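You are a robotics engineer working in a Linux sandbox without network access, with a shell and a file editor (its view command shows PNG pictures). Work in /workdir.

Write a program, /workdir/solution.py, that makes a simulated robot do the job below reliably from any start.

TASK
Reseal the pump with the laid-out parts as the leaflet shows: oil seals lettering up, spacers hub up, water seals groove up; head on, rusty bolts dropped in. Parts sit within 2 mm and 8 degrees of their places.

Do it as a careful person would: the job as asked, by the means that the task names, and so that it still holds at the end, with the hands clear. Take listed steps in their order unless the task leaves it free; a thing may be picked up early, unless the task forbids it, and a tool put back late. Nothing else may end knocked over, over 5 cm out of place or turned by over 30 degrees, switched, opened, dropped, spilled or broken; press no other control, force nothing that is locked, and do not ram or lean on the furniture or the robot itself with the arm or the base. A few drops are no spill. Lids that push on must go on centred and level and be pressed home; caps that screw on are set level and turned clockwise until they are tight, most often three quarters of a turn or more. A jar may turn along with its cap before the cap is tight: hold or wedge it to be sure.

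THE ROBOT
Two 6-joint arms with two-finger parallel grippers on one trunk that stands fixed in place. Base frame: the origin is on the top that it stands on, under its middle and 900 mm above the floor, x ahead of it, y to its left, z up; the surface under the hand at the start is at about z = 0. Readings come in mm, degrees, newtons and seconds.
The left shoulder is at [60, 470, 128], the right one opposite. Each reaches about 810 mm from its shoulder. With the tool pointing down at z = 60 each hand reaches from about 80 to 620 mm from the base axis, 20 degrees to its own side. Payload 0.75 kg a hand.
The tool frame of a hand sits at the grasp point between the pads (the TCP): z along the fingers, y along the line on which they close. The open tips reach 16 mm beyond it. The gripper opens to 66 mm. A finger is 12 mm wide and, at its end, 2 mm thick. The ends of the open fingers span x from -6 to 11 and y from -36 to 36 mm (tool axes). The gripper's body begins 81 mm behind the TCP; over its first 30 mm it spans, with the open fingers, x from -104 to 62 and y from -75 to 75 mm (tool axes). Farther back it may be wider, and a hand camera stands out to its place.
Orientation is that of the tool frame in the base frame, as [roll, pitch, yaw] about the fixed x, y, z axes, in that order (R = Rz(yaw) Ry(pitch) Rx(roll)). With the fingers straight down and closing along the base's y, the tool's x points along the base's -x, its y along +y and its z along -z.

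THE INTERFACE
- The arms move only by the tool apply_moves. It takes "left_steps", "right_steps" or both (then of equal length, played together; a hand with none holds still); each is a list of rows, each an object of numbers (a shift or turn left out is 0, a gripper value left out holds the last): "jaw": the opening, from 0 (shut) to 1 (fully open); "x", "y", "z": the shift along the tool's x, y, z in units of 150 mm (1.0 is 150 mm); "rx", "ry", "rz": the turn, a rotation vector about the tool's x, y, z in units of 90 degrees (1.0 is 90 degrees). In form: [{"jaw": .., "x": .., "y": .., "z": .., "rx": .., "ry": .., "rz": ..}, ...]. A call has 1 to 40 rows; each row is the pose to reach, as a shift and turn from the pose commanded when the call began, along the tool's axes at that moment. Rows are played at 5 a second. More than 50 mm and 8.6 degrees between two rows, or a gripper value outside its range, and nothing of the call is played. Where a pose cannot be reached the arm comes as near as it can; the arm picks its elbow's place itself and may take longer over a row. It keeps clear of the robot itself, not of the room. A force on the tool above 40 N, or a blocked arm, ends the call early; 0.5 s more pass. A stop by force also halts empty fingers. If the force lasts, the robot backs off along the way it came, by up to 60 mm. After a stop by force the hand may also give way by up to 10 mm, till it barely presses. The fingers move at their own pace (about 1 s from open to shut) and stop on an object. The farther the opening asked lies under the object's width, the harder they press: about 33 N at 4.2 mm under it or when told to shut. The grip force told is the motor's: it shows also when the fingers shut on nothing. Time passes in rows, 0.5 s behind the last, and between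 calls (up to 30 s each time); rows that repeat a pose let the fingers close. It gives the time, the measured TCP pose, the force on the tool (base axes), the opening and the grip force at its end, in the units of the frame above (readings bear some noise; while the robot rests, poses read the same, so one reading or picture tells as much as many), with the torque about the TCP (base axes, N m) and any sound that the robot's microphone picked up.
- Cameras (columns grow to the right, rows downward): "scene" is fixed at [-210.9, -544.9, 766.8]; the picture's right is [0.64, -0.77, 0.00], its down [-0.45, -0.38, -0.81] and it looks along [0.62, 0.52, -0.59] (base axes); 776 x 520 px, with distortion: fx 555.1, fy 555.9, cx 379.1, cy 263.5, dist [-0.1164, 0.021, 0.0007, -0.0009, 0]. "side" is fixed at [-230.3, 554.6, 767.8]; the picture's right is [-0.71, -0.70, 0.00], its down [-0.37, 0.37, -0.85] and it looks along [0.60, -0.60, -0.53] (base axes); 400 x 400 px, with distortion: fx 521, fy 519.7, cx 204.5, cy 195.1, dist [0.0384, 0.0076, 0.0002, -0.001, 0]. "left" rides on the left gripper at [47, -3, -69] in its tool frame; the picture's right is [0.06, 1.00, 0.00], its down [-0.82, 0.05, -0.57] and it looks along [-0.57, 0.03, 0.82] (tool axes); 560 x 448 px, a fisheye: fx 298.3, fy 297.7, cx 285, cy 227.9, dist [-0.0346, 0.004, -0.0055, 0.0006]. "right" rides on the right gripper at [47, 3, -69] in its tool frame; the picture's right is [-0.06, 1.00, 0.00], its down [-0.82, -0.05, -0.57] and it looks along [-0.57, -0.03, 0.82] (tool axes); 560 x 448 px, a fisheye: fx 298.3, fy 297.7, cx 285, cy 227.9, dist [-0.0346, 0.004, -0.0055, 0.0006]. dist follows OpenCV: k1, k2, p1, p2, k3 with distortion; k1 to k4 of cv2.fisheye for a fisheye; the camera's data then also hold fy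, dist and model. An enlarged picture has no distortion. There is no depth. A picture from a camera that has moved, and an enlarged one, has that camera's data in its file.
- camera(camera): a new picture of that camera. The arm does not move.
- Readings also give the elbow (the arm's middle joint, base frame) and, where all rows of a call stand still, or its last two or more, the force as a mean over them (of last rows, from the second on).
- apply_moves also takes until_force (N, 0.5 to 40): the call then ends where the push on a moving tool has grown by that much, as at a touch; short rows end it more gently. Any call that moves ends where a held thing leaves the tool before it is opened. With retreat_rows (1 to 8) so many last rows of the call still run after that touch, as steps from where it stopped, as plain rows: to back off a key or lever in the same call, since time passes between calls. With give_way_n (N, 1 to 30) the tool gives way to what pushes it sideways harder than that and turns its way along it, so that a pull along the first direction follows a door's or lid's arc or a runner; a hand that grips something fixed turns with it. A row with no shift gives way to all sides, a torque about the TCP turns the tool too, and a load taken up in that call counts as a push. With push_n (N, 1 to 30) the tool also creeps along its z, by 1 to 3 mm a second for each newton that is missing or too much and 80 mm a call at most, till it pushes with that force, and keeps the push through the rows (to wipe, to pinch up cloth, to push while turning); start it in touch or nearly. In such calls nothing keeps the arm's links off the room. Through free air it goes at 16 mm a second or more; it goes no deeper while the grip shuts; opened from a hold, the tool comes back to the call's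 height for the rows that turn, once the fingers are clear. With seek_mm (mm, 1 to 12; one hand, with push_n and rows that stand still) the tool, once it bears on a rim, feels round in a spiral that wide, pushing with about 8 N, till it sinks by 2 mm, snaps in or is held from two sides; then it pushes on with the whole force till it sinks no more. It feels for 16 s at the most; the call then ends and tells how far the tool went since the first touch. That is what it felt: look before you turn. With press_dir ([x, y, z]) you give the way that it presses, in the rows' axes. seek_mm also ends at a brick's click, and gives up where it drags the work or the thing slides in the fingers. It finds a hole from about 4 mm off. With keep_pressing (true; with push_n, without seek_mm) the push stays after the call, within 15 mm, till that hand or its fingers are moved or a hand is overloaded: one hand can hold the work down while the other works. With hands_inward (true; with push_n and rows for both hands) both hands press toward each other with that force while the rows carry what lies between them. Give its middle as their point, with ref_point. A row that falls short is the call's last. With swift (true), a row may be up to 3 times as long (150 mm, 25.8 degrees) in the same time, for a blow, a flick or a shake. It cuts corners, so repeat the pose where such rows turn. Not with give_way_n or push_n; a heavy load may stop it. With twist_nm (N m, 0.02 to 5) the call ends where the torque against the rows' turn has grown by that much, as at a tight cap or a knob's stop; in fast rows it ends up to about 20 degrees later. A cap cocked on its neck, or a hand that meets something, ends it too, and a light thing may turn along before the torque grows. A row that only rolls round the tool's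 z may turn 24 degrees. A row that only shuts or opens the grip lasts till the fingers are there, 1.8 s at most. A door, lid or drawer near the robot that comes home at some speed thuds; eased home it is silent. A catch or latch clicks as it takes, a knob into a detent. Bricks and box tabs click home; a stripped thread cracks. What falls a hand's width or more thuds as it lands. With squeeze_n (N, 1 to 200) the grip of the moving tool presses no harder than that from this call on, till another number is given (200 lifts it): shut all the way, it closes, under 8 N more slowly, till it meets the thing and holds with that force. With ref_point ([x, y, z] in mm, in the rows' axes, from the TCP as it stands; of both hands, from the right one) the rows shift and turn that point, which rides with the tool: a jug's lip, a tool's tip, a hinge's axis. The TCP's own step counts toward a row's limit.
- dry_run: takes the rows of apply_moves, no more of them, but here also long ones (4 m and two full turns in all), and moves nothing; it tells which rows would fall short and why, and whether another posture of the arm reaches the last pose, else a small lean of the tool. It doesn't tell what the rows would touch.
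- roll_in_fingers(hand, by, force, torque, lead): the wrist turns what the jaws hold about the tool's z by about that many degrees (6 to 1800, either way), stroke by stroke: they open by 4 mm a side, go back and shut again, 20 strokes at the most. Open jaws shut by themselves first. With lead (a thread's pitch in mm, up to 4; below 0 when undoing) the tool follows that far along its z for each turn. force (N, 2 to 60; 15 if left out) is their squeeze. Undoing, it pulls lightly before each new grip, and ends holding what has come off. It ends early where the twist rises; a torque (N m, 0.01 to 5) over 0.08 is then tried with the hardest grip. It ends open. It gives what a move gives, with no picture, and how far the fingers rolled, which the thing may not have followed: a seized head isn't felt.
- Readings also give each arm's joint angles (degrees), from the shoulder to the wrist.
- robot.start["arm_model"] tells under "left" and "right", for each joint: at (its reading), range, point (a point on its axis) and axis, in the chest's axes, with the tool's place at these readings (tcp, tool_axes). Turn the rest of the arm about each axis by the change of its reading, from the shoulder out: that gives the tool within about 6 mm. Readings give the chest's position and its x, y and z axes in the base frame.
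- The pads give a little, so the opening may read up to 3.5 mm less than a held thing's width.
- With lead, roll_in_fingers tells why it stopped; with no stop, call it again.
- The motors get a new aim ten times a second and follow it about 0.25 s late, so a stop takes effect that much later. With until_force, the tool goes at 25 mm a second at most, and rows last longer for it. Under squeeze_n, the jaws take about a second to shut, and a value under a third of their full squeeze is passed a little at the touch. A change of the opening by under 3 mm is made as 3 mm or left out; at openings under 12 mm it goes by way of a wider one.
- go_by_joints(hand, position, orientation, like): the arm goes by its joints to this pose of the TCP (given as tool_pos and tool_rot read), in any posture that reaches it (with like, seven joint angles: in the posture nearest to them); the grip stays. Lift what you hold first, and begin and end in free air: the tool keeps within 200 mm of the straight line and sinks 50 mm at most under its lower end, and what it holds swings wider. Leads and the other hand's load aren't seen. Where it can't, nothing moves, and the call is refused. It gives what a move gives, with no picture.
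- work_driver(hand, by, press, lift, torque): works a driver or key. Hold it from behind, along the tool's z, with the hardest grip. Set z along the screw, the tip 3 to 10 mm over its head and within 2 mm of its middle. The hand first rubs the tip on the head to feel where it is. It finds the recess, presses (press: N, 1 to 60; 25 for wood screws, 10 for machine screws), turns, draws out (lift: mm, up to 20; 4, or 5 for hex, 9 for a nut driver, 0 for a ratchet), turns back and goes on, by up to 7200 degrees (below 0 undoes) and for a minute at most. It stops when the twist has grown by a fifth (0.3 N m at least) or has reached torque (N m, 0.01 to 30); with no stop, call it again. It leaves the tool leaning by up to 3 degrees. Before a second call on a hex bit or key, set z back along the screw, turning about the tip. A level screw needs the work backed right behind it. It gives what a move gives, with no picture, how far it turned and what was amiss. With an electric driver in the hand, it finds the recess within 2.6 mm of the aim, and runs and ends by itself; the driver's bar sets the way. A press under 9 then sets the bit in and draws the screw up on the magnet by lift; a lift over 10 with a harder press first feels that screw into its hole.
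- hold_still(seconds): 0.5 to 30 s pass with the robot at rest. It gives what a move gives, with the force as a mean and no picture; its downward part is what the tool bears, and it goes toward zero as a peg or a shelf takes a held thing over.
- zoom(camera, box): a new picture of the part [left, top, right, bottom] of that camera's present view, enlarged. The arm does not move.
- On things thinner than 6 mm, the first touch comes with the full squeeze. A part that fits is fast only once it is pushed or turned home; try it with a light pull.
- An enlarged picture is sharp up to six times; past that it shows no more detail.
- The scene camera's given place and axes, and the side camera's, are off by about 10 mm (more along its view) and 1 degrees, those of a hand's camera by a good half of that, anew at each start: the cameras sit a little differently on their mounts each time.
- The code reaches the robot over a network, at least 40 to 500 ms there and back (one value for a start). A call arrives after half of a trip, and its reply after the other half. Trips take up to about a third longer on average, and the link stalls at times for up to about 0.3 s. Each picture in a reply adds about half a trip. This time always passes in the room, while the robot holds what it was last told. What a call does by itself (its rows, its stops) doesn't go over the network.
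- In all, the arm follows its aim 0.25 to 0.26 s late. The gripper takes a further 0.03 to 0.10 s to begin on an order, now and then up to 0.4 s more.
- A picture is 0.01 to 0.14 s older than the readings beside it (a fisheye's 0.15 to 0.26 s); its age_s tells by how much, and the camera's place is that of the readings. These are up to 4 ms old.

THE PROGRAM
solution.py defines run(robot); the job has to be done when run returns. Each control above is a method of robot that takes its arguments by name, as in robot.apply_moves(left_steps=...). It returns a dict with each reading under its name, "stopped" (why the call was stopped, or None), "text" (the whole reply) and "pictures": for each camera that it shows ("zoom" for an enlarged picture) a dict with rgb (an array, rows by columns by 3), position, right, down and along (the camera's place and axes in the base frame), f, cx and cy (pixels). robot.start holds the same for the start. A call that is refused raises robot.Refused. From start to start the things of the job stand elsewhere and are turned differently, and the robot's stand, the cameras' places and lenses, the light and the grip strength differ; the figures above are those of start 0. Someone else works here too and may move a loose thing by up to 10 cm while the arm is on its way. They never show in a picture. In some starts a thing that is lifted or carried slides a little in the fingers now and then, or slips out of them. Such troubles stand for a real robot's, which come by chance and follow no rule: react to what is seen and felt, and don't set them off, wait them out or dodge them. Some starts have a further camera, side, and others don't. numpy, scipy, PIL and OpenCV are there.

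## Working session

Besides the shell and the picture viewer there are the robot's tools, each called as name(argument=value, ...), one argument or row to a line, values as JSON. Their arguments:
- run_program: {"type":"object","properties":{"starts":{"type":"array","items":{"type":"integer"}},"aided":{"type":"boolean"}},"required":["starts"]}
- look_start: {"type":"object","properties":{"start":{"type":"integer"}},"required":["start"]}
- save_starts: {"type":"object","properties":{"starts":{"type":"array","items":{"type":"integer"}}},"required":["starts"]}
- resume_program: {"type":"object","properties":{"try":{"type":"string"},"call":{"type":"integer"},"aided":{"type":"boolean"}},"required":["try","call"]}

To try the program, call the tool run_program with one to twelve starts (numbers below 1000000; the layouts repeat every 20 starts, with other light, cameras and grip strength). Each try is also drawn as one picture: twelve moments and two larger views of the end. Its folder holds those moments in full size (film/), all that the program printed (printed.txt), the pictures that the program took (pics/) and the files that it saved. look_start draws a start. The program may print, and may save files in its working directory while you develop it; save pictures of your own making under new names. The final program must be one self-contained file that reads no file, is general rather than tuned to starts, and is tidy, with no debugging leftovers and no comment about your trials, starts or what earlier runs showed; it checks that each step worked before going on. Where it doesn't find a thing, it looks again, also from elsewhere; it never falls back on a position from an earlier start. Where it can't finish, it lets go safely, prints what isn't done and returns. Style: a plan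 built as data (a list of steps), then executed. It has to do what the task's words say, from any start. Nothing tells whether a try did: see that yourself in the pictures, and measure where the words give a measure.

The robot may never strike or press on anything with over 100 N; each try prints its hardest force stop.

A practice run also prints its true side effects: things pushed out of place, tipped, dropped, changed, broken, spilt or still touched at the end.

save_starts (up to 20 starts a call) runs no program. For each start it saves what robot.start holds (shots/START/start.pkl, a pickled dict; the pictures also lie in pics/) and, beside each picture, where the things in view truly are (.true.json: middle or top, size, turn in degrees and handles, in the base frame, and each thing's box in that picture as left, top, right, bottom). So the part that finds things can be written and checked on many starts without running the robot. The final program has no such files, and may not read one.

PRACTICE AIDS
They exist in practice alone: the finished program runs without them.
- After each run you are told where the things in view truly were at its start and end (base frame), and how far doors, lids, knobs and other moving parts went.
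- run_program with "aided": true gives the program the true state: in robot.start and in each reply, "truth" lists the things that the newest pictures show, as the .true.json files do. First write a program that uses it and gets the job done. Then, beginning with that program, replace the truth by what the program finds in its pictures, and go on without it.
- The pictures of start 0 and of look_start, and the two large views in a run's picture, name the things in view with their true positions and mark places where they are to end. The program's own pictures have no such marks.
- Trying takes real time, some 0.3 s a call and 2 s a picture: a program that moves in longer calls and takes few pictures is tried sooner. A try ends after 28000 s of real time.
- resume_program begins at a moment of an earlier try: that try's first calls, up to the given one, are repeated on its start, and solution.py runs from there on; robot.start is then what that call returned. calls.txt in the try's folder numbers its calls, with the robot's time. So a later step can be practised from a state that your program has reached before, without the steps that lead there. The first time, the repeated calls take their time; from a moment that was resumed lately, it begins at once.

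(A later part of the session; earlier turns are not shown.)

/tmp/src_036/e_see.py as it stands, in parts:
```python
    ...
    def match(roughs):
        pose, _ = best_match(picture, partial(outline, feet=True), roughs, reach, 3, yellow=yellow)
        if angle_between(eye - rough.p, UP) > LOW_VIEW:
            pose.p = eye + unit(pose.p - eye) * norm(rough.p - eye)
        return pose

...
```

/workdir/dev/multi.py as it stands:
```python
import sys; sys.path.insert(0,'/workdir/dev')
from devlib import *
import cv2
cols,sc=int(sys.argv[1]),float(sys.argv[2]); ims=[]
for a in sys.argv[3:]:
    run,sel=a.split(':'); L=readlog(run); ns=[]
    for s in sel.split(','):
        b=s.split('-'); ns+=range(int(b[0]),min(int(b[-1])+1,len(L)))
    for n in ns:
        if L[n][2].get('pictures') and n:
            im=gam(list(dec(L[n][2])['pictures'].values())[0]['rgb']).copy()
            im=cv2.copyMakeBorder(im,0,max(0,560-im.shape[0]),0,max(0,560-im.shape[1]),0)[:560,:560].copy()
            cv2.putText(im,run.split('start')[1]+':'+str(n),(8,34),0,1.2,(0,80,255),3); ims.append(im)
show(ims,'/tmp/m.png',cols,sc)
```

```bash
cd /workdir; for s in 56 35 62 41 67 36 42; do echo == $s; sed -n '/stock/,$p' runs/038_start$s/out.txt | grep -v "round tower\|^\[[0-9]*\] stock\|File\|^    " | cut -c1-150 | tail -n +6 | head -36; done
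```

```text
== 56
[74] STOPPED stopped in row 4 (right hand): the force on the tool passed its limit at 40 N (the readings are from after the stop); the commanded pose 
[76] set down 32.67 [ 87.71  56.7   32.02 -21.74 107.23 136.91] [-0.30 17.20 -10.90] 25.20 172.50
[77] STOPPED stopped in row 3 (right hand): the force on the tool passed its limit at 40 N (the readings are from after the stop); the commanded pose 
[79] set down 23.80 [ 87.67  56.97  33.11 -20.95 106.49 137.22] [0.40 -2.50 -15.30] 25.20 175.10
[80] set down 9.31 [ 87.51  56.79  36.16 -20.73 103.34 137.14] [-0.20 15.50 12.80] 26.50 177.70
[81] set down 9.36 [ 87.6   56.21  37.27 -20.86 102.5  136.76] [-0.20 15.70 12.20] 26.50 179.50
[86] head [148.56  59.47  -1.1 ] [ 2.04 -0.89 -0.4 ] -148.53 0.99 48.00 [1.00 1.00 1.00 1.00 1.00 0.97 1.00]
[95] took head left 25.50 [ 0.53  1.14 -0.02] 22.30 212.90
[96] STOPPED stopped in row 7 (left hand): the held thing left the tool; the commanded pose is now the measured one
[101] TRIAL l-42/34/0 22.30 25.50 [LEFT]
[104] head [148.16  56.02  -0.22] [-0.39 -3.45  0.88] -148.29 1.00 48.00 [1.00 1.00 1.00 1.00 1.00 1.00 1.00]
[111] took head left 25.50 [-1.66  0.01  0.36] 22.40 241.10
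[112] STOPPED stopped in row 6 (left hand): the held thing left the tool; the commanded pose is now the measured one
[117] TRIAL l35/34/0 22.40 25.50 [LEFT]
[119] head [147.75  51.78  -0.15] [-0.41 -4.24  0.07] -152.42 1.00 44.42 [1.00 1.00 1.00 1.00 1.00 1.00 1.00]
[125] took head left 25.50 [ 1.65 -0.14  1.1 ] 21.80 261.40
[127] slide [ -1.8    2.02 -15.43] 0.74 18.00 35.27 [-3.10 16.70 -12.60]
[129] slide [ -1.46   1.45 -15.46] 0.75 18.00 34.96 [-0.90 2.60 -8.40]
[133] TRIAL l-5/43/5 21.80 25.50 [15.4(0.7)@2 15.5(0.7)@10 d14.1]
[135] head [145.05  44.49   0.05] [-2.7  -7.29  0.2 ] -152.87 0.32 7.94 [0.00 0.24 0.00 0.21 0.34 0.23 0.74]
[137] head [152.43  29.94  -0.37] [  4.67 -21.84  -0.23] -153.11 0.56 13.43 [0.46 0.46 0.42 0.37 0.46 0.50 0.83]
[143] took head left 25.50 [-1.06 -0.8   0.91] 22.20 294.10
[144] STOPPED stopped in row 7 (left hand): the held thing left the tool; the commanded pose is now the measured one
[149] TRIAL l-25/39/5 22.20 25.50 [LEFT]
[151] head [152.41  17.82   0.46] [ -0.01 -12.11   0.83] -153.73 0.42 1.36 [0.23 0.33 0.19 0.56 0.28 0.26 0.85]
[153] head [155.46  13.76  -0.82] [  3.03 -16.17  -0.45] -150.25 0.31 18.04 [0.29 0.01 0.37 0.00 0.39 0.29 0.43]
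[153] NO CLEAR WAY left [126.65  36.18 108.57] [153.5   12.62  64.59]
[159] took head left 24.10 [-0.69 -0.31  1.45] 22.00 321.50
[161] slide [-0.28  0.13 -6.87] 0.38 18.40 34.38 [-3.50 17.80 -13.20]
[163] slide [ 0.14 -0.53 -6.26] 0.36 18.40 33.94 [-0.70 2.80 -9.20]
[167] TRIAL l0/37.5/5 22.00 24.10 [6.9(0.4)@2 6.3(0.4)@10 d8.3]
[169] head [154.17   3.3    0.56] [  1.75 -14.52   0.1 ] -153.56 0.33 9.10 [0.00 0.22 0.00 0.19 0.31 0.25 0.75]
[171] head [138.74  32.7    0.21] [-13.67  14.87  -0.25] 26.30 0.31 26.00 [1.00 0.00 0.17 0.00 1.00 0.38 0.08]
[171] Traceback (most recent call last):
sol.Lost: the head is not where it stood

== 35
[78] set down 3.06 [ 84.03  51.59  58.84 -26.91 118.5  148.43] [-0.20 -5.00 2.70] 25.30 182.40
[79] set down 2.97 [ 84.07  51.63  58.85 -27.03 118.51 148.42] [-0.80 -2.70 4.70] 25.30 184.00
[84] head [183.    78.53   0.23] [-0.31 -0.34 -1.75] 158.84 0.98 38.00 [1.00 1.00 1.00 1.00 1.00 0.95 0.97]
[91] took head left 25.30 [ 1.1  -0.18 -0.72] 24.00 207.80
[93] slide [-0.19 -1.39 -2.66] 0.68 25.30 35.15 [-4.00 22.60 -10.50]
[95] slide [ 0.02 -1.58 -7.11] 0.73 25.30 35.75 [-1.60 7.00 -10.10]
[99] TRIAL l-42/34/0 24.00 25.30 [2.7(0.7)@2 7.1(0.7)@10 d7.4]
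[101] head [186.37  66.89  -0.38] [  3.37 -11.65  -0.61] 159.43 0.98 48.00 [1.00 1.00 1.00 1.00 1.00 0.96 1.00]
[107] took head left 25.30 [0.02 0.21 1.11] 23.70 239.70
[109] slide [-0.39 -0.35 -1.4 ] 0.68 25.30 35.52 [-8.30 12.10 -9.90]
[111] slide [-0.23 -0.26 -4.33] 0.69 25.30 34.50 [-3.70 6.80 -8.60]
[115] TRIAL l35/34/0 23.70 25.30 [1.4(0.7)@3 4.3(0.7)@10 d12.1]
[117] head [194.87  66.3   -0.7 ] [ 8.5  -0.58 -0.32] 164.17 0.26 34.07 [0.00 0.03 0.01 0.69 0.74 0.22 0.27]
[119] head [195.73  78.16  -0.07] [ 9.36 11.28  0.3 ] 153.19 0.29 34.00 [0.08 0.11 0.00 0.30 0.92 0.39 0.15]
[119] Traceback (most recent call last):
sol.Lost: the head is not where it stood

== 62
[79] set down 4.70 [ 82.16  49.46  58.82 -21.22 117.81 158.51] [-1.30 5.60 6.20] 25.30 216.10
[80] set down 4.56 [ 82.35  49.39  59.05 -21.63 117.63 158.55] [1.90 -14.80 8.50] 25.30 218.10
[85] head [179.39  78.79   2.27] [-0.46  0.85 -2.35] 169.73 0.97 35.39 [1.00 1.00 1.00 1.00 1.00 0.96 0.95]
[90] took head left 25.50 [-0.26  0.13 -0.06] 19.80 241.80
[92] slide [-0.84 -1.14 -3.75] 0.81 25.30 31.44 [-2.30 15.00 -12.70]
[94] slide [ -1.25   1.45 -11.35] 0.44 25.30 34.46 [-2.30 13.40 -10.50]
[98] TRIAL l-42/34/0 19.80 25.50 [3.7(0.8)@3 11.4(0.4)@11 d9.9]
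[100] head [184.11  70.37   1.8 ] [ 4.72 -8.41 -0.47] 176.81 0.97 43.16 [1.00 1.00 1.00 1.00 1.00 0.96 0.95]
[106] took head left 25.50 [-0.92  0.47 -1.24] 20.00 283.80
[108] slide [ 0.17 -1.44 -2.11] 0.71 25.30 31.21 [-3.60 17.40 -13.20]
[110] slide [-0.01 -1.52 -7.2 ] 0.71 25.30 33.44 [-3.00 16.90 -11.90]
[114] TRIAL l35/34/0 20.00 25.50 [2.1(0.7)@3 7.2(0.7)@11 d7.7]
[116] head [186.36  62.6    2.21] [ 2.25 -7.78  0.42] -178.92 0.98 38.00 [1.00 1.00 1.00 1.00 1.00 0.96 1.00]
[125] took head left 25.30 [ 0.08 -0.14 -0.74] 19.80 324.00
[127] slide [-0.14  0.47 -1.75] 0.84 25.30 34.27 [-5.50 15.30 -12.30]
[129] slide [-0.13  0.55 -6.12] 0.86 25.30 35.53 [-4.50 12.60 -10.70]
[133] TRIAL l-5/43/5 19.80 25.30 [1.8(0.8)@3 6.1(0.9)@11 d6.6]
[135] head [194.72  41.24   1.82] [  8.37 -21.36  -0.39] -177.65 0.99 32.01 [1.00 1.00 1.00 1.00 1.00 1.00 0.98]
[141] took head left 25.30 [-0.06  0.39 -0.34] 20.60 361.10
[143] slide [ 0.04  1.24 -3.02] 0.73 25.30 35.79 [-5.20 14.00 -11.40]
[145] slide [ 0.16  1.27 -8.71] 0.69 25.30 35.95 [-3.30 12.20 -9.80]
[149] TRIAL l-25/39/5 20.60 25.30 [3.0(0.7)@3 8.7(0.7)@11 d14.4]
[151] head [208.85  34.23   2.4 ] [14.13 -7.01  0.58] 9.45 0.28 13.96 [0.15 0.00 0.35 0.00 0.41 0.17 0.60]
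[153] head [204.66  52.93   0.5 ] [ 9.93 11.69 -1.32] 9.24 0.28 9.48 [0.42 0.00 0.49 0.00 0.32 0.21 0.43]
[153] Traceback (most recent call last):
sol.Lost: the head is not where it stood

== 41
[76] lifted 59.82 [48.17 56.37 36.97 -6.5  33.2   9.16] [-4.10 -5.30 -14.00] 25.50
[79] swung [190.96 -13.7   65.36] [ 88.19  56.22  36.8  -39.79 123.4  121.93] [1.30 24.70 -11.60] 25.50
[80] set down 11.79 [ 88.3   58.4   42.62 -36.83 117.1  128.26] [-1.60 -1.70 11.40] 25.50 188.10
[81] set down 11.81 [ 88.31  58.5   42.49 -36.89 117.22 128.4 ] [-2.30 -13.40 12.30] 25.50 190.00
[86] head [189.04 -13.26   1.69] [-1.76  0.34  0.58] 42.10 0.97 47.26 [1.00 1.00 1.00 1.00 1.00 0.94 0.99]
[86] hop right 26 4 90 [ 80.49  36.52  71.4  -12.65  83.84 128.99]
[92] took head right 25.50 [1.04 0.   0.71] 19.60 209.50
[93] lifted 29.67 [ 80.53  36.66  65.35 -12.03  89.37 128.03] [-3.60 -20.40 -12.60] 25.50
[95] swung [153.6   98.11  35.18] [ 84.47  36.55  64.89 -10.23  63.34  40.43] [1.30 5.50 -11.80] 25.10
[96] set down 12.09 [ 84.83  37.58  67.74 -11.61  57.59  42.1 ] [-0.20 6.10 9.70] 25.10 223.40
[97] set down 12.44 [ 84.81  37.51  68.29 -12.41  55.24  42.51] [-1.20 2.90 7.70] 25.10 225.40
[103] head [152.45 109.65   0.26] [-3.02 -3.11 -1.43] 144.24 0.49 11.64 [0.37 0.31 1.00 0.56 0.42 0.59 0.29]
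[105] head [156.69 104.19   2.55] [ 1.23 -8.56  0.86] 142.63 0.56 22.45 [0.45 1.00 0.02 0.67 0.00 0.60 0.48]
[114] took head left 25.50 [ 0.49 -2.27  2.94] 19.90 260.10
[116] slide [  0.61   0.15 -17.85] 0.34 25.30 33.46 [-8.40 10.90 -8.30]
[118] slide [-1.    0.16 -3.97] 0.33 25.30 34.75 [-3.40 7.00 -9.20]
[122] TRIAL l-42/34/0 19.90 25.50 [17.8(0.3)@3 4.0(0.3)@10 d0.6]
[124] head [142.55  99.44   4.22] [-14.14  -4.76   1.66] 144.11 0.32 4.22 [0.00 0.01 0.50 1.00 0.10 0.40 0.22]
[126] head [143.82 101.86   5.57] [-12.88  -2.33   3.02] 144.38 0.34 13.85 [0.05 0.00 0.37 1.00 0.29 0.38 0.30]
[126] Traceback (most recent call last):
sol.Lost: the head is not where it stood

== 67
[75] set down 6.40 [  64.     53.53   54.5    30.46  116.52 -151.81] [2.90 -3.50 6.60] 25.40 183.60
[76] set down 5.77 [  64.04   53.5    54.61   30.48  116.25 -151.53] [0.90 -2.10 5.80] 25.70 185.20
[81] head [162.7   51.38  -0.23] [-0.96 -2.6   1.47] 52.03 0.94 44.00 [1.00 1.00 1.00 1.00 1.00 1.00 0.78]
[81] NO CLEAR WAY left [152.31  52.57 117.92] [162.5   45.32  66.52]
[91] took head left 25.40 [ 1.96  0.72 -0.15] 20.80 215.80
[93] slide [ 0.29 -0.08 -6.35] 0.44 25.20 36.71 [1.90 13.70 -9.10]
[95] slide [ 0.53 -0.43 -7.19] 0.40 25.20 34.69 [1.50 7.40 -8.60]
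[99] TRIAL l-42/34/0 20.80 25.40 [6.3(0.4)@3 7.2(0.4)@10 d6.0]
[99] NO CLEAR WAY left [161.83  19.23  75.55] [187.34  35.08 112.4 ]
[101] head [169.66  52.45  -0.48] [ 6.96  1.07 -0.25] 56.63 0.33 15.84 [0.09 0.12 0.36 0.21 0.36 0.40 0.37]
[103] head [181.8   52.78  -0.48] [19.1   1.4  -0.25] 52.13 0.23 4.29 [0.00 0.00 0.74 0.16 0.09 0.25 0.25]
[103] Traceback (most recent call last):
sol.Lost: the head is not where it stood

== 36
[76] STOPPED stopped in row 3 (right hand): the force on the tool passed its limit at 40 N (the readings are from after the stop); the commanded pose 
[78] set down 28.56 [ 87.85  55.81  32.69 -21.71 106.83 136.11] [-0.50 31.60 -9.40] 24.90 172.30
[79] STOPPED stopped in row 3 (right hand): the force on the tool passed its limit at 40 N (the readings are from after the stop); the commanded pose 
[81] set down 15.05 [ 87.85  56.27  34.29 -20.64 105.73 136.39] [-0.10 32.40 -11.90] 24.90 175.10
[82] set down 1.74 [ 87.74  56.05  37.19 -20.36 102.89 136.57] [0.80 11.30 4.50] 25.80 177.20
[87] head [143.52  60.62   0.  ] [ 1.9   0.47 -0.99] -147.66 0.99 46.00 [1.00 1.00 1.00 1.00 1.00 0.98 1.00]
[94] took head left 25.50 [0.6  0.89 0.88] 21.30 207.80
[96] slide [-0.26 -0.83 -5.18] 0.61 25.50 35.01 [-7.00 21.80 -12.90]
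[98] slide [-0.46 -0.94 -8.47] 0.44 25.50 34.04 [0.90 -3.90 -7.40]
[102] TRIAL l-42/34/0 21.30 25.50 [5.2(0.6)@2 8.5(0.4)@10 d9.3]
[102] NO CLEAR WAY left [144.81  49.08  78.27] [152.56  58.45 120.67]
[104] head [144.21  49.71   1.32] [  0.7  -10.91   1.32] -150.19 0.92 38.00 [1.00 1.00 1.00 1.00 1.00 0.97 0.74]
[104] NO CLEAR WAY left [152.33  58.59 123.22] [145.73  44.32  66.95]
[110] took head left 25.50 [0.28 0.98 0.3 ] 21.10 247.00
[112] slide [ 0.67  0.95 -2.75] 0.73 25.50 34.92 [-7.30 23.30 -12.50]
[114] slide [ 0.71  0.91 -6.3 ] 0.72 25.50 34.97 [1.50 -2.90 -8.60]
[118] TRIAL l35/34/0 21.10 25.50 [2.8(0.7)@2 6.3(0.7)@10 d7.0]
[120] head [145.68  40.79   1.  ] [ 1.46 -8.91 -0.32] -151.52 0.99 33.25 [1.00 1.00 1.00 1.00 1.00 0.99 0.97]
[126] took head left 25.50 [-0.64 -0.66 -0.36] 21.00 275.40
[128] slide [-0.93 -0.21 -0.76] 0.82 25.50 34.49 [-3.00 16.80 -13.20]
[130] slide [-1.01 -0.21 -4.2 ] 0.83 25.50 35.43 [-2.90 14.30 -12.90]
[134] TRIAL l-5/43/5 21.00 25.50 [0.8(0.8)@2 4.2(0.8)@10 d5.0]
[136] head [150.03  19.18   1.23] [  4.35 -21.61   0.22] -153.23 0.98 42.33 [1.00 1.00 1.00 1.00 1.00 0.96 0.96]
[142] took head left 25.50 [-1.78 -0.91 -0.1 ] 20.90 306.80
[144] slide [-0.86 -0.3  -2.86] 0.75 25.50 37.14 [-2.20 15.30 -11.50]
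[146] slide [-1.38 -1.06 -5.53] 0.70 25.50 36.85 [-0.10 12.10 -11.00]
[150] TRIAL l-25/39/5 20.90 25.50 [2.9(0.7)@2 5.5(0.7)@10 d8.4]
[152] head [165.33   4.84   0.33] [ 15.3  -14.34  -0.9 ] 31.06 0.35 7.87 [0.62 0.15 0.16 0.32 0.40 0.33 0.39]
[154] head [139.18   8.96   0.88] [-10.85 -10.22  -0.35] -153.92 0.22 22.41 [0.09 0.26 0.00 0.23 0.45 0.22 0.29]
[154] Traceback (most recent call last):
sol.Lost: the head is not where it stood

== 42
[76] set down 1.16 [ 82.23  50.91  57.01 -21.34 118.47 158.54] [-0.70 -2.20 1.80] 25.30 208.90
[81] head [179.65  75.66   0.89] [-0.4   0.12 -2.36] 166.97 0.97 40.82 [1.00 1.00 1.00 1.00 1.00 0.97 0.95]
[92] took head left 25.30 [1.87 0.2  0.35] 21.70 242.10
[94] slide [-0.72 -0.07 -4.38] 0.77 25.30 35.85 [-3.10 22.10 -11.00]
[96] slide [-0.57 -0.21 -8.15] 0.79 25.30 36.78 [-0.20 11.60 -11.20]
[100] TRIAL l-42/34/0 21.70 25.30 [4.4(0.8)@3 8.1(0.8)@11 d8.7]
[102] head [185.27  67.96   0.7 ] [ 5.62 -7.7  -0.19] 169.41 0.99 41.44 [1.00 1.00 1.00 1.00 1.00 0.98 0.97]
[107] took head left 25.60 [-0.16  0.32  0.66] 22.10 282.80
[109] slide [ 0.31 -0.71 -1.46] 0.74 25.30 31.64 [-3.20 16.20 -13.10]
[111] slide [ 0.28 -0.83 -4.33] 0.72 25.30 32.95 [-1.40 6.20 -11.20]
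[115] TRIAL l35/34/0 22.10 25.60 [1.5(0.7)@3 4.3(0.7)@11 d6.3]
[117] head [188.45  58.08   0.63] [ 3.18 -9.88 -0.07] 170.48 0.97 34.67 [1.00 1.00 1.00 1.00 1.00 0.97 0.95]
[124] took head left 25.30 [-1.36  0.18  0.06] 21.70 318.10
[126] slide [ 0.09  0.26 -0.65] 0.87 25.30 34.51 [-5.00 16.40 -11.80]
[128] slide [ 0.29  0.23 -3.71] 0.85 25.30 34.72 [-2.10 6.90 -9.90]
[132] TRIAL l-5/43/5 21.70 25.30 [0.7(0.9)@3 3.7(0.8)@11 d4.7]
[134] head [199.02  45.7    0.66] [ 10.57 -12.38   0.03] 171.50 0.46 14.90 [0.24 0.67 0.28 0.61 0.31 0.30 0.79]
[136] head [198.59  40.78   0.86] [ 10.14 -17.3    0.22] 171.50 0.54 8.14 [0.42 0.39 0.33 0.44 0.38 0.54 0.76]
[142] took head left 25.30 [-0.78 -0.02  0.76] 22.00 357.70
[144] slide [0.03 0.35 0.35] 0.55 25.30 35.53 [-6.10 13.90 -10.70]
[146] slide [-0.06 -0.11 -3.41] 0.54 25.30 35.55 [0.50 -1.60 -7.00]
[150] TRIAL l-25/39/5 22.00 25.30 [-0.3(0.5)@3 3.4(0.5)@11 d12.1]
[152] head [209.42  34.71   1.05] [10.82 -6.07  0.19] 178.52 0.21 21.84 [0.00 0.00 0.07 0.10 0.46 0.25 0.28]
[154] head [198.48  56.32   0.35] [-0.12 15.54 -0.5 ] 173.73 0.26 0.11 [0.13 0.00 0.06 0.44 0.38 0.25 0.34]
[154] Traceback (most recent call last):
sol.Lost: the head is not where it stood
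```

```bash
cd /workdir; grep -h "^\[[0-9]*\] head \[" runs/03[0-6]_*/out.txt | python -c "
import sys,re
v=[]
for l in sys.stdin:
    m=re.match(r'\[\d+\] head \[(.*?)\] \[(.*?)\] (\S+) (\S+) (\S+)',l); p=list(map(float,m[1].split())); v.append((float(m[4]),p[2]>40,float(m[5])))
print('bench',sorted(s for s,on,_ in v if not on)[:25],sum(not on for _,on,_ in v)); print('pump',sorted(s for s,on,_ in v if on)[:25])"; sed -n '89,124p' runs/036_start64/out.txt | cut -c1-170; grep -c "not held\|left the tool" runs/03[36]_*/out.txt | tr '\n' ' '; python dev/multi.py 2 1.2 038_start56:127,129 036_start62:443,646 && echo ok
```

```text
bench [0.04, 0.05, 0.07, 0.08, 0.09, 0.11, 0.11, 0.12, 0.12, 0.13, 0.13, 0.18, 0.29, 0.3, 0.31, 0.32, 0.34, 0.34, 0.37, 0.38, 0.39, 0.41, 0.41, 0.42, 0.62] 292
pump [0.36, 0.41, 0.41, 0.42, 0.45, 0.45, 0.46, 0.46, 0.47, 0.47, 0.48, 0.49, 0.5, 0.51, 0.52, 0.52, 0.53, 0.54, 0.55, 0.58, 0.58, 0.58, 0.59, 0.63, 0.63]
[239] === STEP water seal on plunger 1 t 544 real 880 cpu 42
[241] pushed in 0 [-0.54  0.07  0.95] [-3.80 2.80 13.30]
[244] relocate water seal [339.58 130.87  -2.67] [-0.48  1.01 -0.47] 0.38 0.97 False
[249] down [0.45 0.38 0.61] left 20 -5 0
[249] relaxed
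[253] hold water seal [ 4.26  0.51 17.16] [-0.71  0.01 -0.38] 0.85 0.77 jaw 18.50
[255] hold water seal [ 4.37  0.51 17.06] [ 0.12 -0.   -0.1 ] 0.37 0.77 jaw 18.50
[255] plunger 0 [  0.09 -30.66  13.74] 1.00
[260] laid [0.49 0.41 0.52] 18.30
[264] RESULT water seal 0 [ 0.51 -0.1   0.28] tilt 4.86 11 0.85
[267] rub [ 0.27 -0.37  4.49] 15.40
[268] rubbed [-0.76 -0.79  5.01]
[271] RESULT water seal 0 [ 0.17 -0.26 -0.78] tilt 0.62 60 0.83
[271] === STEP water seal on plunger 2 t 610 real 990 cpu 44
[273] pushed in 1 [-1.24  0.9   0.71] [-9.60 6.10 13.50]
[276] relocate water seal [262.59 -82.47  -0.05] [ 0.05 -0.68  0.55] 0.59 0.88 False
[278] down [ 1.24 -0.9  -1.15] left -120 -25 0
[278] relaxed
[286] hold water seal [ 3.83  0.7  17.9 ] [-4.54  0.2   0.56] 5.36 0.53 jaw 20.20
[288] put down [175.1  -47.16  -2.29] [ 2.89 -0.82 -4.31]
[292] relocate water seal [173.54 -49.14  -0.5 ] [-1.55 -1.98  1.79] 5.68 0.90 False
[297] down [-0.06 -1.17  1.52] left -170 0 0
[304] hold water seal [ 4.16  0.61 16.9 ] [ 0.74  0.11 -0.67] 1.00 0.74 jaw 20.50
[306] hold water seal [ 4.19  0.57 16.9 ] [ 0.03 -0.03  0.  ] 0.36 0.67 jaw 20.50
[306] plunger 1 [-0.14 -0.52 13.96] 0.89
[307] STOPPED stopped in row 8 (left hand): the held thing left the tool; the commanded pose is now the measured one
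[313] laid [ 1.07 -0.46  0.85] 18.70
[320] laid [0.32 0.4  0.69] 18.50
[324] RESULT water seal 1 [ 1.38 -0.31  0.35] tilt 9.19 -26 0.84
[333] hold water seal [ 5.13  0.41 14.11] [ 1.04 -0.09 -0.07] 1.59 0.77 jaw 19.60
[335] hold water seal [ 4.75  0.36 14.7 ] [-0.38 -0.05  0.59] 0.56 0.63 jaw 19.60
[335] plunger 1 [-0.   -0.76 13.96] 0.90
[342] laid [ 0.75 -0.63  2.79] 19.80
[345] laid [-0.44  0.35  1.85] 19.80
[349] RESULT water seal 1 [ 0.45  0.04 -0.63] tilt 0.44 66 0.85
[349] === STEP water seal on plunger 3 t 748 real 1237 cpu 47
runs/033_start23/out.txt:1 runs/033_start28/out.txt:4 runs/033_start34/out.txt:1 runs/033_start35/out.txt:5 runs/033_start36/out.txt:1 runs/033_start41/out.txt:0 runs/033_start42/out.txt:2 runs/033_start48/out.txt:0 runs/033_start50/out.txt:1 runs/033_start51/out.txt:1 runs/033_start53/out.txt:3 runs/033_start56/out.txt:5 runs/036_start35/out.txt:1 runs/036_start48/out.txt:2 runs/036_start51/out.txt:2 runs/036_start56/out.txt:6 runs/036_start60/out.txt:0 runs/036_start61/out.txt:4 runs/036_start62/out.txt:0 runs/036_start63/out.txt:1 runs/036_start64/out.txt:3 runs/036_start65/out.txt:2 runs/036_start66/out.txt:3 runs/036_start67/out.txt:0 ok
```

```bash
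cd /workdir; wc -l dev/src/*; cat dev/src/j_head.py
```

```text
   686 dev/src/a_core.py
   183 dev/src/b_edges.py
   160 dev/src/c_parts.py
   123 dev/src/d_map.py
   226 dev/src/e_see.py
   118 dev/src/f_bench.py
   201 dev/src/g_stock.py
   256 dev/src/h_handle.py
   176 dev/src/i_rings.py
   281 dev/src/j_head.py
   150 dev/src/k_bolts.py
    72 dev/src/z_plan.py
  2632 total
# ---------------------------------------------------------------- fitting the head

HEAD_WEIGHT = 11.0
TOWER_GRIP, CARRYING_GRIP = 39.0, 37.5  # the levels at which the fingers take a tower
TOWER_WIDTH = 26.0
# Where the head is aimed on the pump, try after try: mm aside, degrees of twist.
HEAD_SEARCH = [(0, 0), (0, 0), (0, 0), (1.6, 0), (-1.6, 0), (0, 1.3), (0, -1.3), (3, 0), (-3, 0)]
SHOULDER_TORQUE = 11.6  # N m with which the shoulder still lifts
PLATE = np.array([(x, y, 0) for x in np.linspace(-29, 29, 5) for y in np.linspace(-66, 66, 10)])


def tower_grasp(side, lean, askew=0.0, roll=0.0, level=TOWER_GRIP):
    """The tool's pose in the head's frame; the fingers close across the head's width."""
    return pose_at(level * UP, TIP - 5 * UP, rot_z(side) @ turn((roll, 0, 0)) @ attitude(askew, lean))


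def closes_on_tower(grasp):
    """Whether the fingers stay clear of the outer towers when they hold the middle one."""
    points = grasp(finger_points(TOWER_WIDTH + 0.4))
    outer = radial(np.abs(points) - (0, 30, 0))
    return not ((outer < np.where(points[:, 2] < 47, 13, 11)) & (points[:, 2] < HEAD_HEIGHT + 2)).any()


def holds_tower(arm):
    return -3 < arm.jaw - TOWER_WIDTH < 7


def is_empty(arm):
    return arm.jaw < 10


def is_on_pump(part):
    return part.pose.p[2] > PUMP_HEIGHT / 2


def shoulder_torque(arm, pose):
    """What the arm's own weight and the head's ask of the shoulder."""
    elbow, wrist, tool = arm.kin.frames(arm.kin.inverse(pose))
    weights = 20.6 * (elbow - arm.kin.shoulder) + 12.5 * (wrist - elbow) + 4.35 * (tool.p - wrist)
    out = rot_z(heading(wrist - arm.kin.shoulder))[:, 0]
    return (weights + 10.3 * (tool(TIP) - arm.kin.shoulder)) @ out / 1000


def swung(arm, pose, rise, waist, twist):
    """A tool's pose after the elbow has raised the wrist, the waist has turned and the hand has swung round the wrist."""
    elbow, wrist, _ = arm.kin.frames(arm.kin.inverse(pose))
    z = wrist[2] - elbow[2] + rise
    wrist = elbow + unit((wrist - elbow) * [1, 1, 0]) * math.sqrt(arm.kin.fore ** 2 - z ** 2) + z * UP
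    wrist = arm.kin.shoulder + rot_z(waist) @ (wrist - arm.kin.shoulder)
    return pose_at(wrist, -arm.kin.hand * UP, rot_z(waist + twist) @ pose.rot)


class HeadFitter(RingFitter):
    """Brings the head within the shoulder's strength and sets it on the pump."""

    def find_head(self, part, arms=None):
        """Look at the head from above; gives whether its fifth boss was made out."""
        best = None
        for slant in (8, 30):
            arm = self.view(part.pose((HEAD_HEIGHT + 4) * UP), 150, arms, slant=slant)
            fit, lead = see_head(arm.zoom(part.pose(HOLES + BOSS_HEIGHT * UP), 26), part.pose, 16)
            note("head", fit.pose.p, fit.pose.p - part.pose.p, heading(fit.pose.rot[:, 0]), fit.share, lead, [fit.share_of(k) for k in range(7)])
            if best is None or fit.share > best[0].share:
                best = fit, lead
            if fit.share > 0.6 and lead > 12:
                break
        if best[0].share < 0.42:
            raise Lost("the head is not where it stood")
        part.pose = best[0].pose
        return best[1] > 12

    def carrying_grasp(self, part):
        """A grasp in which the left arm can lift the head and set it on the pump; None if there is none."""
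        arm, clearance, options = self.left, Clearance(self.bench, 42, part), []
        for side, lean in product((-90, 90), range(-20, 16, 5)):
            grasp = tower_grasp(side, lean, level=CARRYING_GRIP)
            poses = [part.pose @ grasp, self.pump @ grasp]
            poses += [poses[0].shifted((self.pump.p[2] + 50 - part.pose.p[2]) * UP), poses[1].shifted(40 * UP)]
            cost = sum(arm.strain(arm.joints(pose)) for pose in poses) / 2 + 0.3 * abs(lean + 5)
            if cost < math.inf and max(shoulder_torque(arm, pose) for pose in poses) < SHOULDER_TORQUE:
                options.append((cost, grasp))
        best = cheapest(options, lambda option: 0.0 if is_on_pump(part) else clearance.cost(part.pose @ option[1]))

    def hops(self, part):
        """Arms, grasps, and turns of waist and hand that bring the head to a free spot nearer by, with their costs."""
        room, clearance, home = self.bench.room(part), Clearance(self.bench, 42, part), self.left.kin.shoulder
        turns = np.array(list(product(range(-60, 61, 4), range(-160, 161, 10))))
        by_waist, by_both = (np.array([rot_z(waist + k * twist).T for waist, twist in turns]) for k in (0, 1))
        options = []
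        for side, lean, askew, roll in product((-90, 90), range(-54, -11, 7), (-7, 0, 7), (-8, 0, 8)):
            grasp = tower_grasp(side, lean, askew, roll)
            pose = part.pose @ grasp
            if not closes_on_tower(grasp) or clearance.cost(pose) > 0:
                continue
            for arm in self.arms:
                q = arm.joints(pose)
                if arm.margin(q) < 3 or q[ELBOW] < 36:
                    continue
                wrist = pose(-arm.kin.hand * UP)
                plate = (((wrist - arm.kin.shoulder) @ by_waist)[:, None] + (part.pose(PLATE) - wrist) @ by_both
                         + arm.kin.shoulder)
                reach, gap = radial(plate.mean(1) - home), self.bench.under(room, plate).min(1)
                cost = (np.maximum(0, reach - 400) * 0.3 + np.maximum(0, 16 - gap) * 2 + np.abs(turns) @ (0.1, 0.04)
                        + 1.5 * max(0, 66 - q[ELBOW]) + 0.2 * abs(lean) + 0.5 * abs(askew) + 0.9 * abs(roll))
                nearer = reach < radial(part.pose.p - home) - 30
                options += [(cost[k], arm, grasp, *turns[k]) for k in np.flatnonzero(nearer & (gap > 7))]
        return sorted(options, key=lambda option: option[0])

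    def plan_hop(self, part):
        """The arm, the grasp, the rise and the turns of the best hop whose way is clear."""
        clearance = Clearance(self.bench, 42, part)
        for _, arm, grasp, waist, twist in self.hops(part):
            start, load = part.pose @ grasp, grasp.inv()(PLATE)
            end = swung(arm, start, 0, waist, twist)
            if arm.margin(arm.joints(end)) < 6 or clearance.cost(end) > 0:
                continue
            for rise in (26, 38, 52):
                path = [swung(arm, start, rise, waist * t, twist * t) for t in np.linspace(0, 1, 24)]
                joints = np.array([q for q in map(arm.joints, path) if arm.margin(q) > 3])
                if len(joints) < len(path) or np.abs(np.diff(joints, axis=0)).max() > 25:
                    break
                if clearance.passes(path, load):
                    return arm, grasp, rise, waist, twist
        raise Failed("there is no way to bring the head nearer")

    def close_on_tower(self, part, arm, grasp):
        goal = part.pose @ grasp
        self.go(arm, arm.true_pose(arm.above(goal, 32)), 44)
        arm.follow([(arm.above(goal, 8), 6, False)])
        arm.align(TIP, goal(TIP), 1.0, 4)
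        arm.lower(TIP, goal(TIP)[2], urges=1)
        note("round tower", (goal.inv() @ arm.true_pose())(TIP) - TIP)
        wrist = arm.true_pose()(-arm.kin.hand * UP)
        arm.align(TIP, wrist + unit(goal(TIP) - wrist) * norm(arm.true_pose()(TIP) - wrist), 1.3, 3)
        arm.relax()
        arm.grip(0)
        part.hold = arm.true_pose().inv() @ part.pose
        note("took head", arm.hand, arm.jaw, (goal.inv() @ arm.true_pose())(TIP) - TIP, arm.reading[arm.hand + "_gripper_force"], arm.reading["time"])
        if not holds_tower(arm):
            self.let_go_of_head(part, arm)
            raise Lost("the head is not in the fingers")

    def take_head(self, part, arm, grasp):
        self.close_on_tower(part, arm, grasp)
        arm.load = HEAD_WEIGHT

    def set_head_back(self, part, arm):
        """Set the head down where it was taken, if it is still in the fingers."""
        if not is_empty(arm):
            there = part.pose @ part.hold.inv()
            if radial(there.p - arm.true_pose().p) > 15:
                self.go(arm, there.shifted(45 * UP), load=part.hold(PLATE - 20 * UP), pace=18)
            arm.move(there.shifted(4 * UP), pace=3, rest=2)
        pose = part.pose
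        self.let_go_of_head(part, arm)
        part.pose = pose

    def let_go_of_head(self, part, arm):
        arm.load = 0.0
        arm.relax()
        pose = arm.true_pose() @ part.hold
        part.pose, part.hold = Pose(pose.p, rot_z(heading(pose.rot[:, 0]))), None
        arm.grip(44)
        arm.rise(36)

    def hop(self, part):
        """Far out the shoulder cannot lift the head, but it can hold still while the other joints move it."""
        arm, grasp, rise, waist, twist = self.plan_hop(part)
        note("hop", arm.hand, rise, waist, twist, arm.joints(part.pose @ grasp))
        self.take_head(part, arm, grasp)
        start, level = arm.true_pose(), part.pose.p[2]

        def height():
            return (arm.true_pose() @ part.hold).p[2] - level

        for _ in range(8):
            if not holds_tower(arm):
                break
            if height() < rise - 5:
                arm.move(swung(arm, arm.true_pose(), rise - height() + 1, 0, 0), pace=5, rest=2)
                note("lifted", height(), arm.q, arm.reading[arm.hand + "_ft_force"], arm.jaw)
                continue
            arm.relax()
            here = arm.true_pose()
            wrists = [pose(-arm.kin.hand * UP) - arm.kin.shoulder for pose in (start, here)]
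            waist_left = waist - wrap(heading(wrists[1]) - heading(wrists[0]))
            twist_left = wrap(waist + twist - waist_left - turn_of(here.rot @ start.rot.T)[2])
            count = 3 + int(max(abs(waist_left + twist_left) / 3.5, abs(twist_left) / 3.5, abs(waist_left)))
            eased = (1 - np.cos(np.linspace(0, math.pi, count)[1:])) / 2
            stopped = arm.move(*[swung(arm, here, 0, waist_left * t, twist_left * t) for t in eased], rest=2)
            note("swung", (arm.true_pose() @ part.hold).p, arm.q, arm.reading[arm.hand + "_ft_force"], arm.jaw)
            if not stopped:
                break
        if is_empty(arm):
            return self.set_head_back(part, arm)
        for _ in range(4):
            before = height()
            arm.rise(-before - 5, 4, rest=2)
            note("set down", height(), arm.q, arm.reading[arm.hand + "_ft_force"], arm.jaw, arm.reading["time"])
            if not 3 < height() < before - 3:
                break
        self.let_go_of_head(part, arm)
        part.pose.p[2] = level

    def sight_pump(self, grasp):
        """The pump as seen from the posture in which the head will be set on it, so that the arm's errors cancel."""
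        self.go(self.left, (self.pump @ grasp).shifted(5 * UP), 50)
        fit = Fit([self.left.zoom(self.pump(HOLES), 12)], partial(pump_outline, plungers=()), self.pump,
                  (1, 1, 1, 0.1, 0.1, 0.3), reaches=(8, 6, 4, 3), least=0.03)
        note("seat", fit.pose.p - self.pump.p, turn_of(self.pump.rot.T @ fit.pose.rot), fit.share, [fit.share_of(k) for k in range(5)])
        return fit.pose if fit.share > 0.4 else self.pump

    def see_head_in_hand(self, part):
        """Measure how the head sits in the left hand; gives its pose."""
        arm = self.left
        picture = arm.zoom((arm.true_pose() @ part.hold)(HOLES + BOSS_HEIGHT * UP), 14)
        fit = see_held_head(picture, part.hold)
        note("head in hand", (part.hold.inv() @ picture.tool.inv() @ fit.pose).p, turn_of((picture.tool @ part.hold).rot.T @ fit.pose.rot), fit.share, arm.jaw, arm.reading["time"])
        if fit.share > 0.4:
            part.hold = picture.tool.inv() @ fit.pose
        return arm.true_pose() @ part.hold

    def land_head(self, part, seat):
        """Lower the head over the rings; where it rests on the spacers' flanges, rub it about till it sinks.

        In a weak grip it creeps down all the while it hangs, so it is looked at before each move.
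        """
        arm, taken, across = self.left, part.hold.p, rot_z(heading(seat.p - self.left.kin.shoulder))[:, 1]
        for aside, twist in HEAD_SEARCH:
            if is_empty(arm):
                return
            head = self.see_head_in_hand(part)
            point, height = part.hold.p, head.p[2] - seat.p[2]
            note("over pump", aside, twist, (head.p - seat.p) @ rot_z(heading(across) - 90), turn_of(seat.rot.T @ head.rot), arm.reading["left_ft_force"])
            if height < 2:
                return
            if height > 12.5:
                crept = max(0.0, norm(point - taken) - 2.5)
                arm.follow([(arm.above(seat.shifted(5 * UP) @ part.hold.inv(), 20), 4, True)], rest=2)
                arm.align(point, seat(8 * UP), 0.8, 1 if crept > 2 else 4)
                note("aligned", (arm.true_pose()(point) - seat.p) @ rot_z(heading(across) - 90), arm.reading["time"])
                arm.lower(point, seat.p[2] + 3.5 + 0.6 * crept, rest=2)
            else:
                spin = twist + wrap(heading(seat.rot[:, 0]) - heading(head.rot[:, 0]))
                arm.rub(point, seat.p + aside * across + (height - 4.5) * UP, spin, 4)
            note("came to", (arm.true_pose()(point) - seat.p) @ rot_z(heading(across) - 90), arm.reading["time"])
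            if arm.true_pose()(point)[2] < seat.p[2] + 5.8:
                arm.lower(point, seat.p[2] - 5, 2, rest=2)

    def set_head_on(self, part, seat):
        """Set the head that is in the fingers on the pump and let go of it."""
        arm = self.left
        if is_on_pump(part):
            arm.rise(2, 2, rest=2)
        else:
            self.go(arm, seat.shifted(42 * UP) @ part.hold.inv(), load=part.hold(PLATE - 8 * UP), pace=18)
        self.land_head(part, seat)
        dropped = is_empty(arm)
        self.let_go_of_head(part, arm)
        if dropped:
            part.pose = seat.shifted(3 * UP)

    def fit_head(self, part, _):
        seat = self.pump
        for _ in range(8):
            known = self.find_head(part, [self.left] if is_on_pump(part) else None)
            off = self.pump.inv() @ part.pose
            note("RESULT head", off.p, turn_of(off.rot))
            if radial(off.p) < 3 and abs(off.p[2]) < 2 and abs(heading(off.rot[:, 0])) < 4:
                return
            grasp = self.carrying_grasp(part) if known or is_on_pump(part) else None
            if grasp is None:
                self.hop(part)
                continue
            if not is_on_pump(part):
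                seat = self.sight_pump(grasp)
                self.find_head(part)
            self.take_head(part, self.left, grasp)
            self.set_head_on(part, seat)
        raise Failed("the head does not sit on the pump")
```

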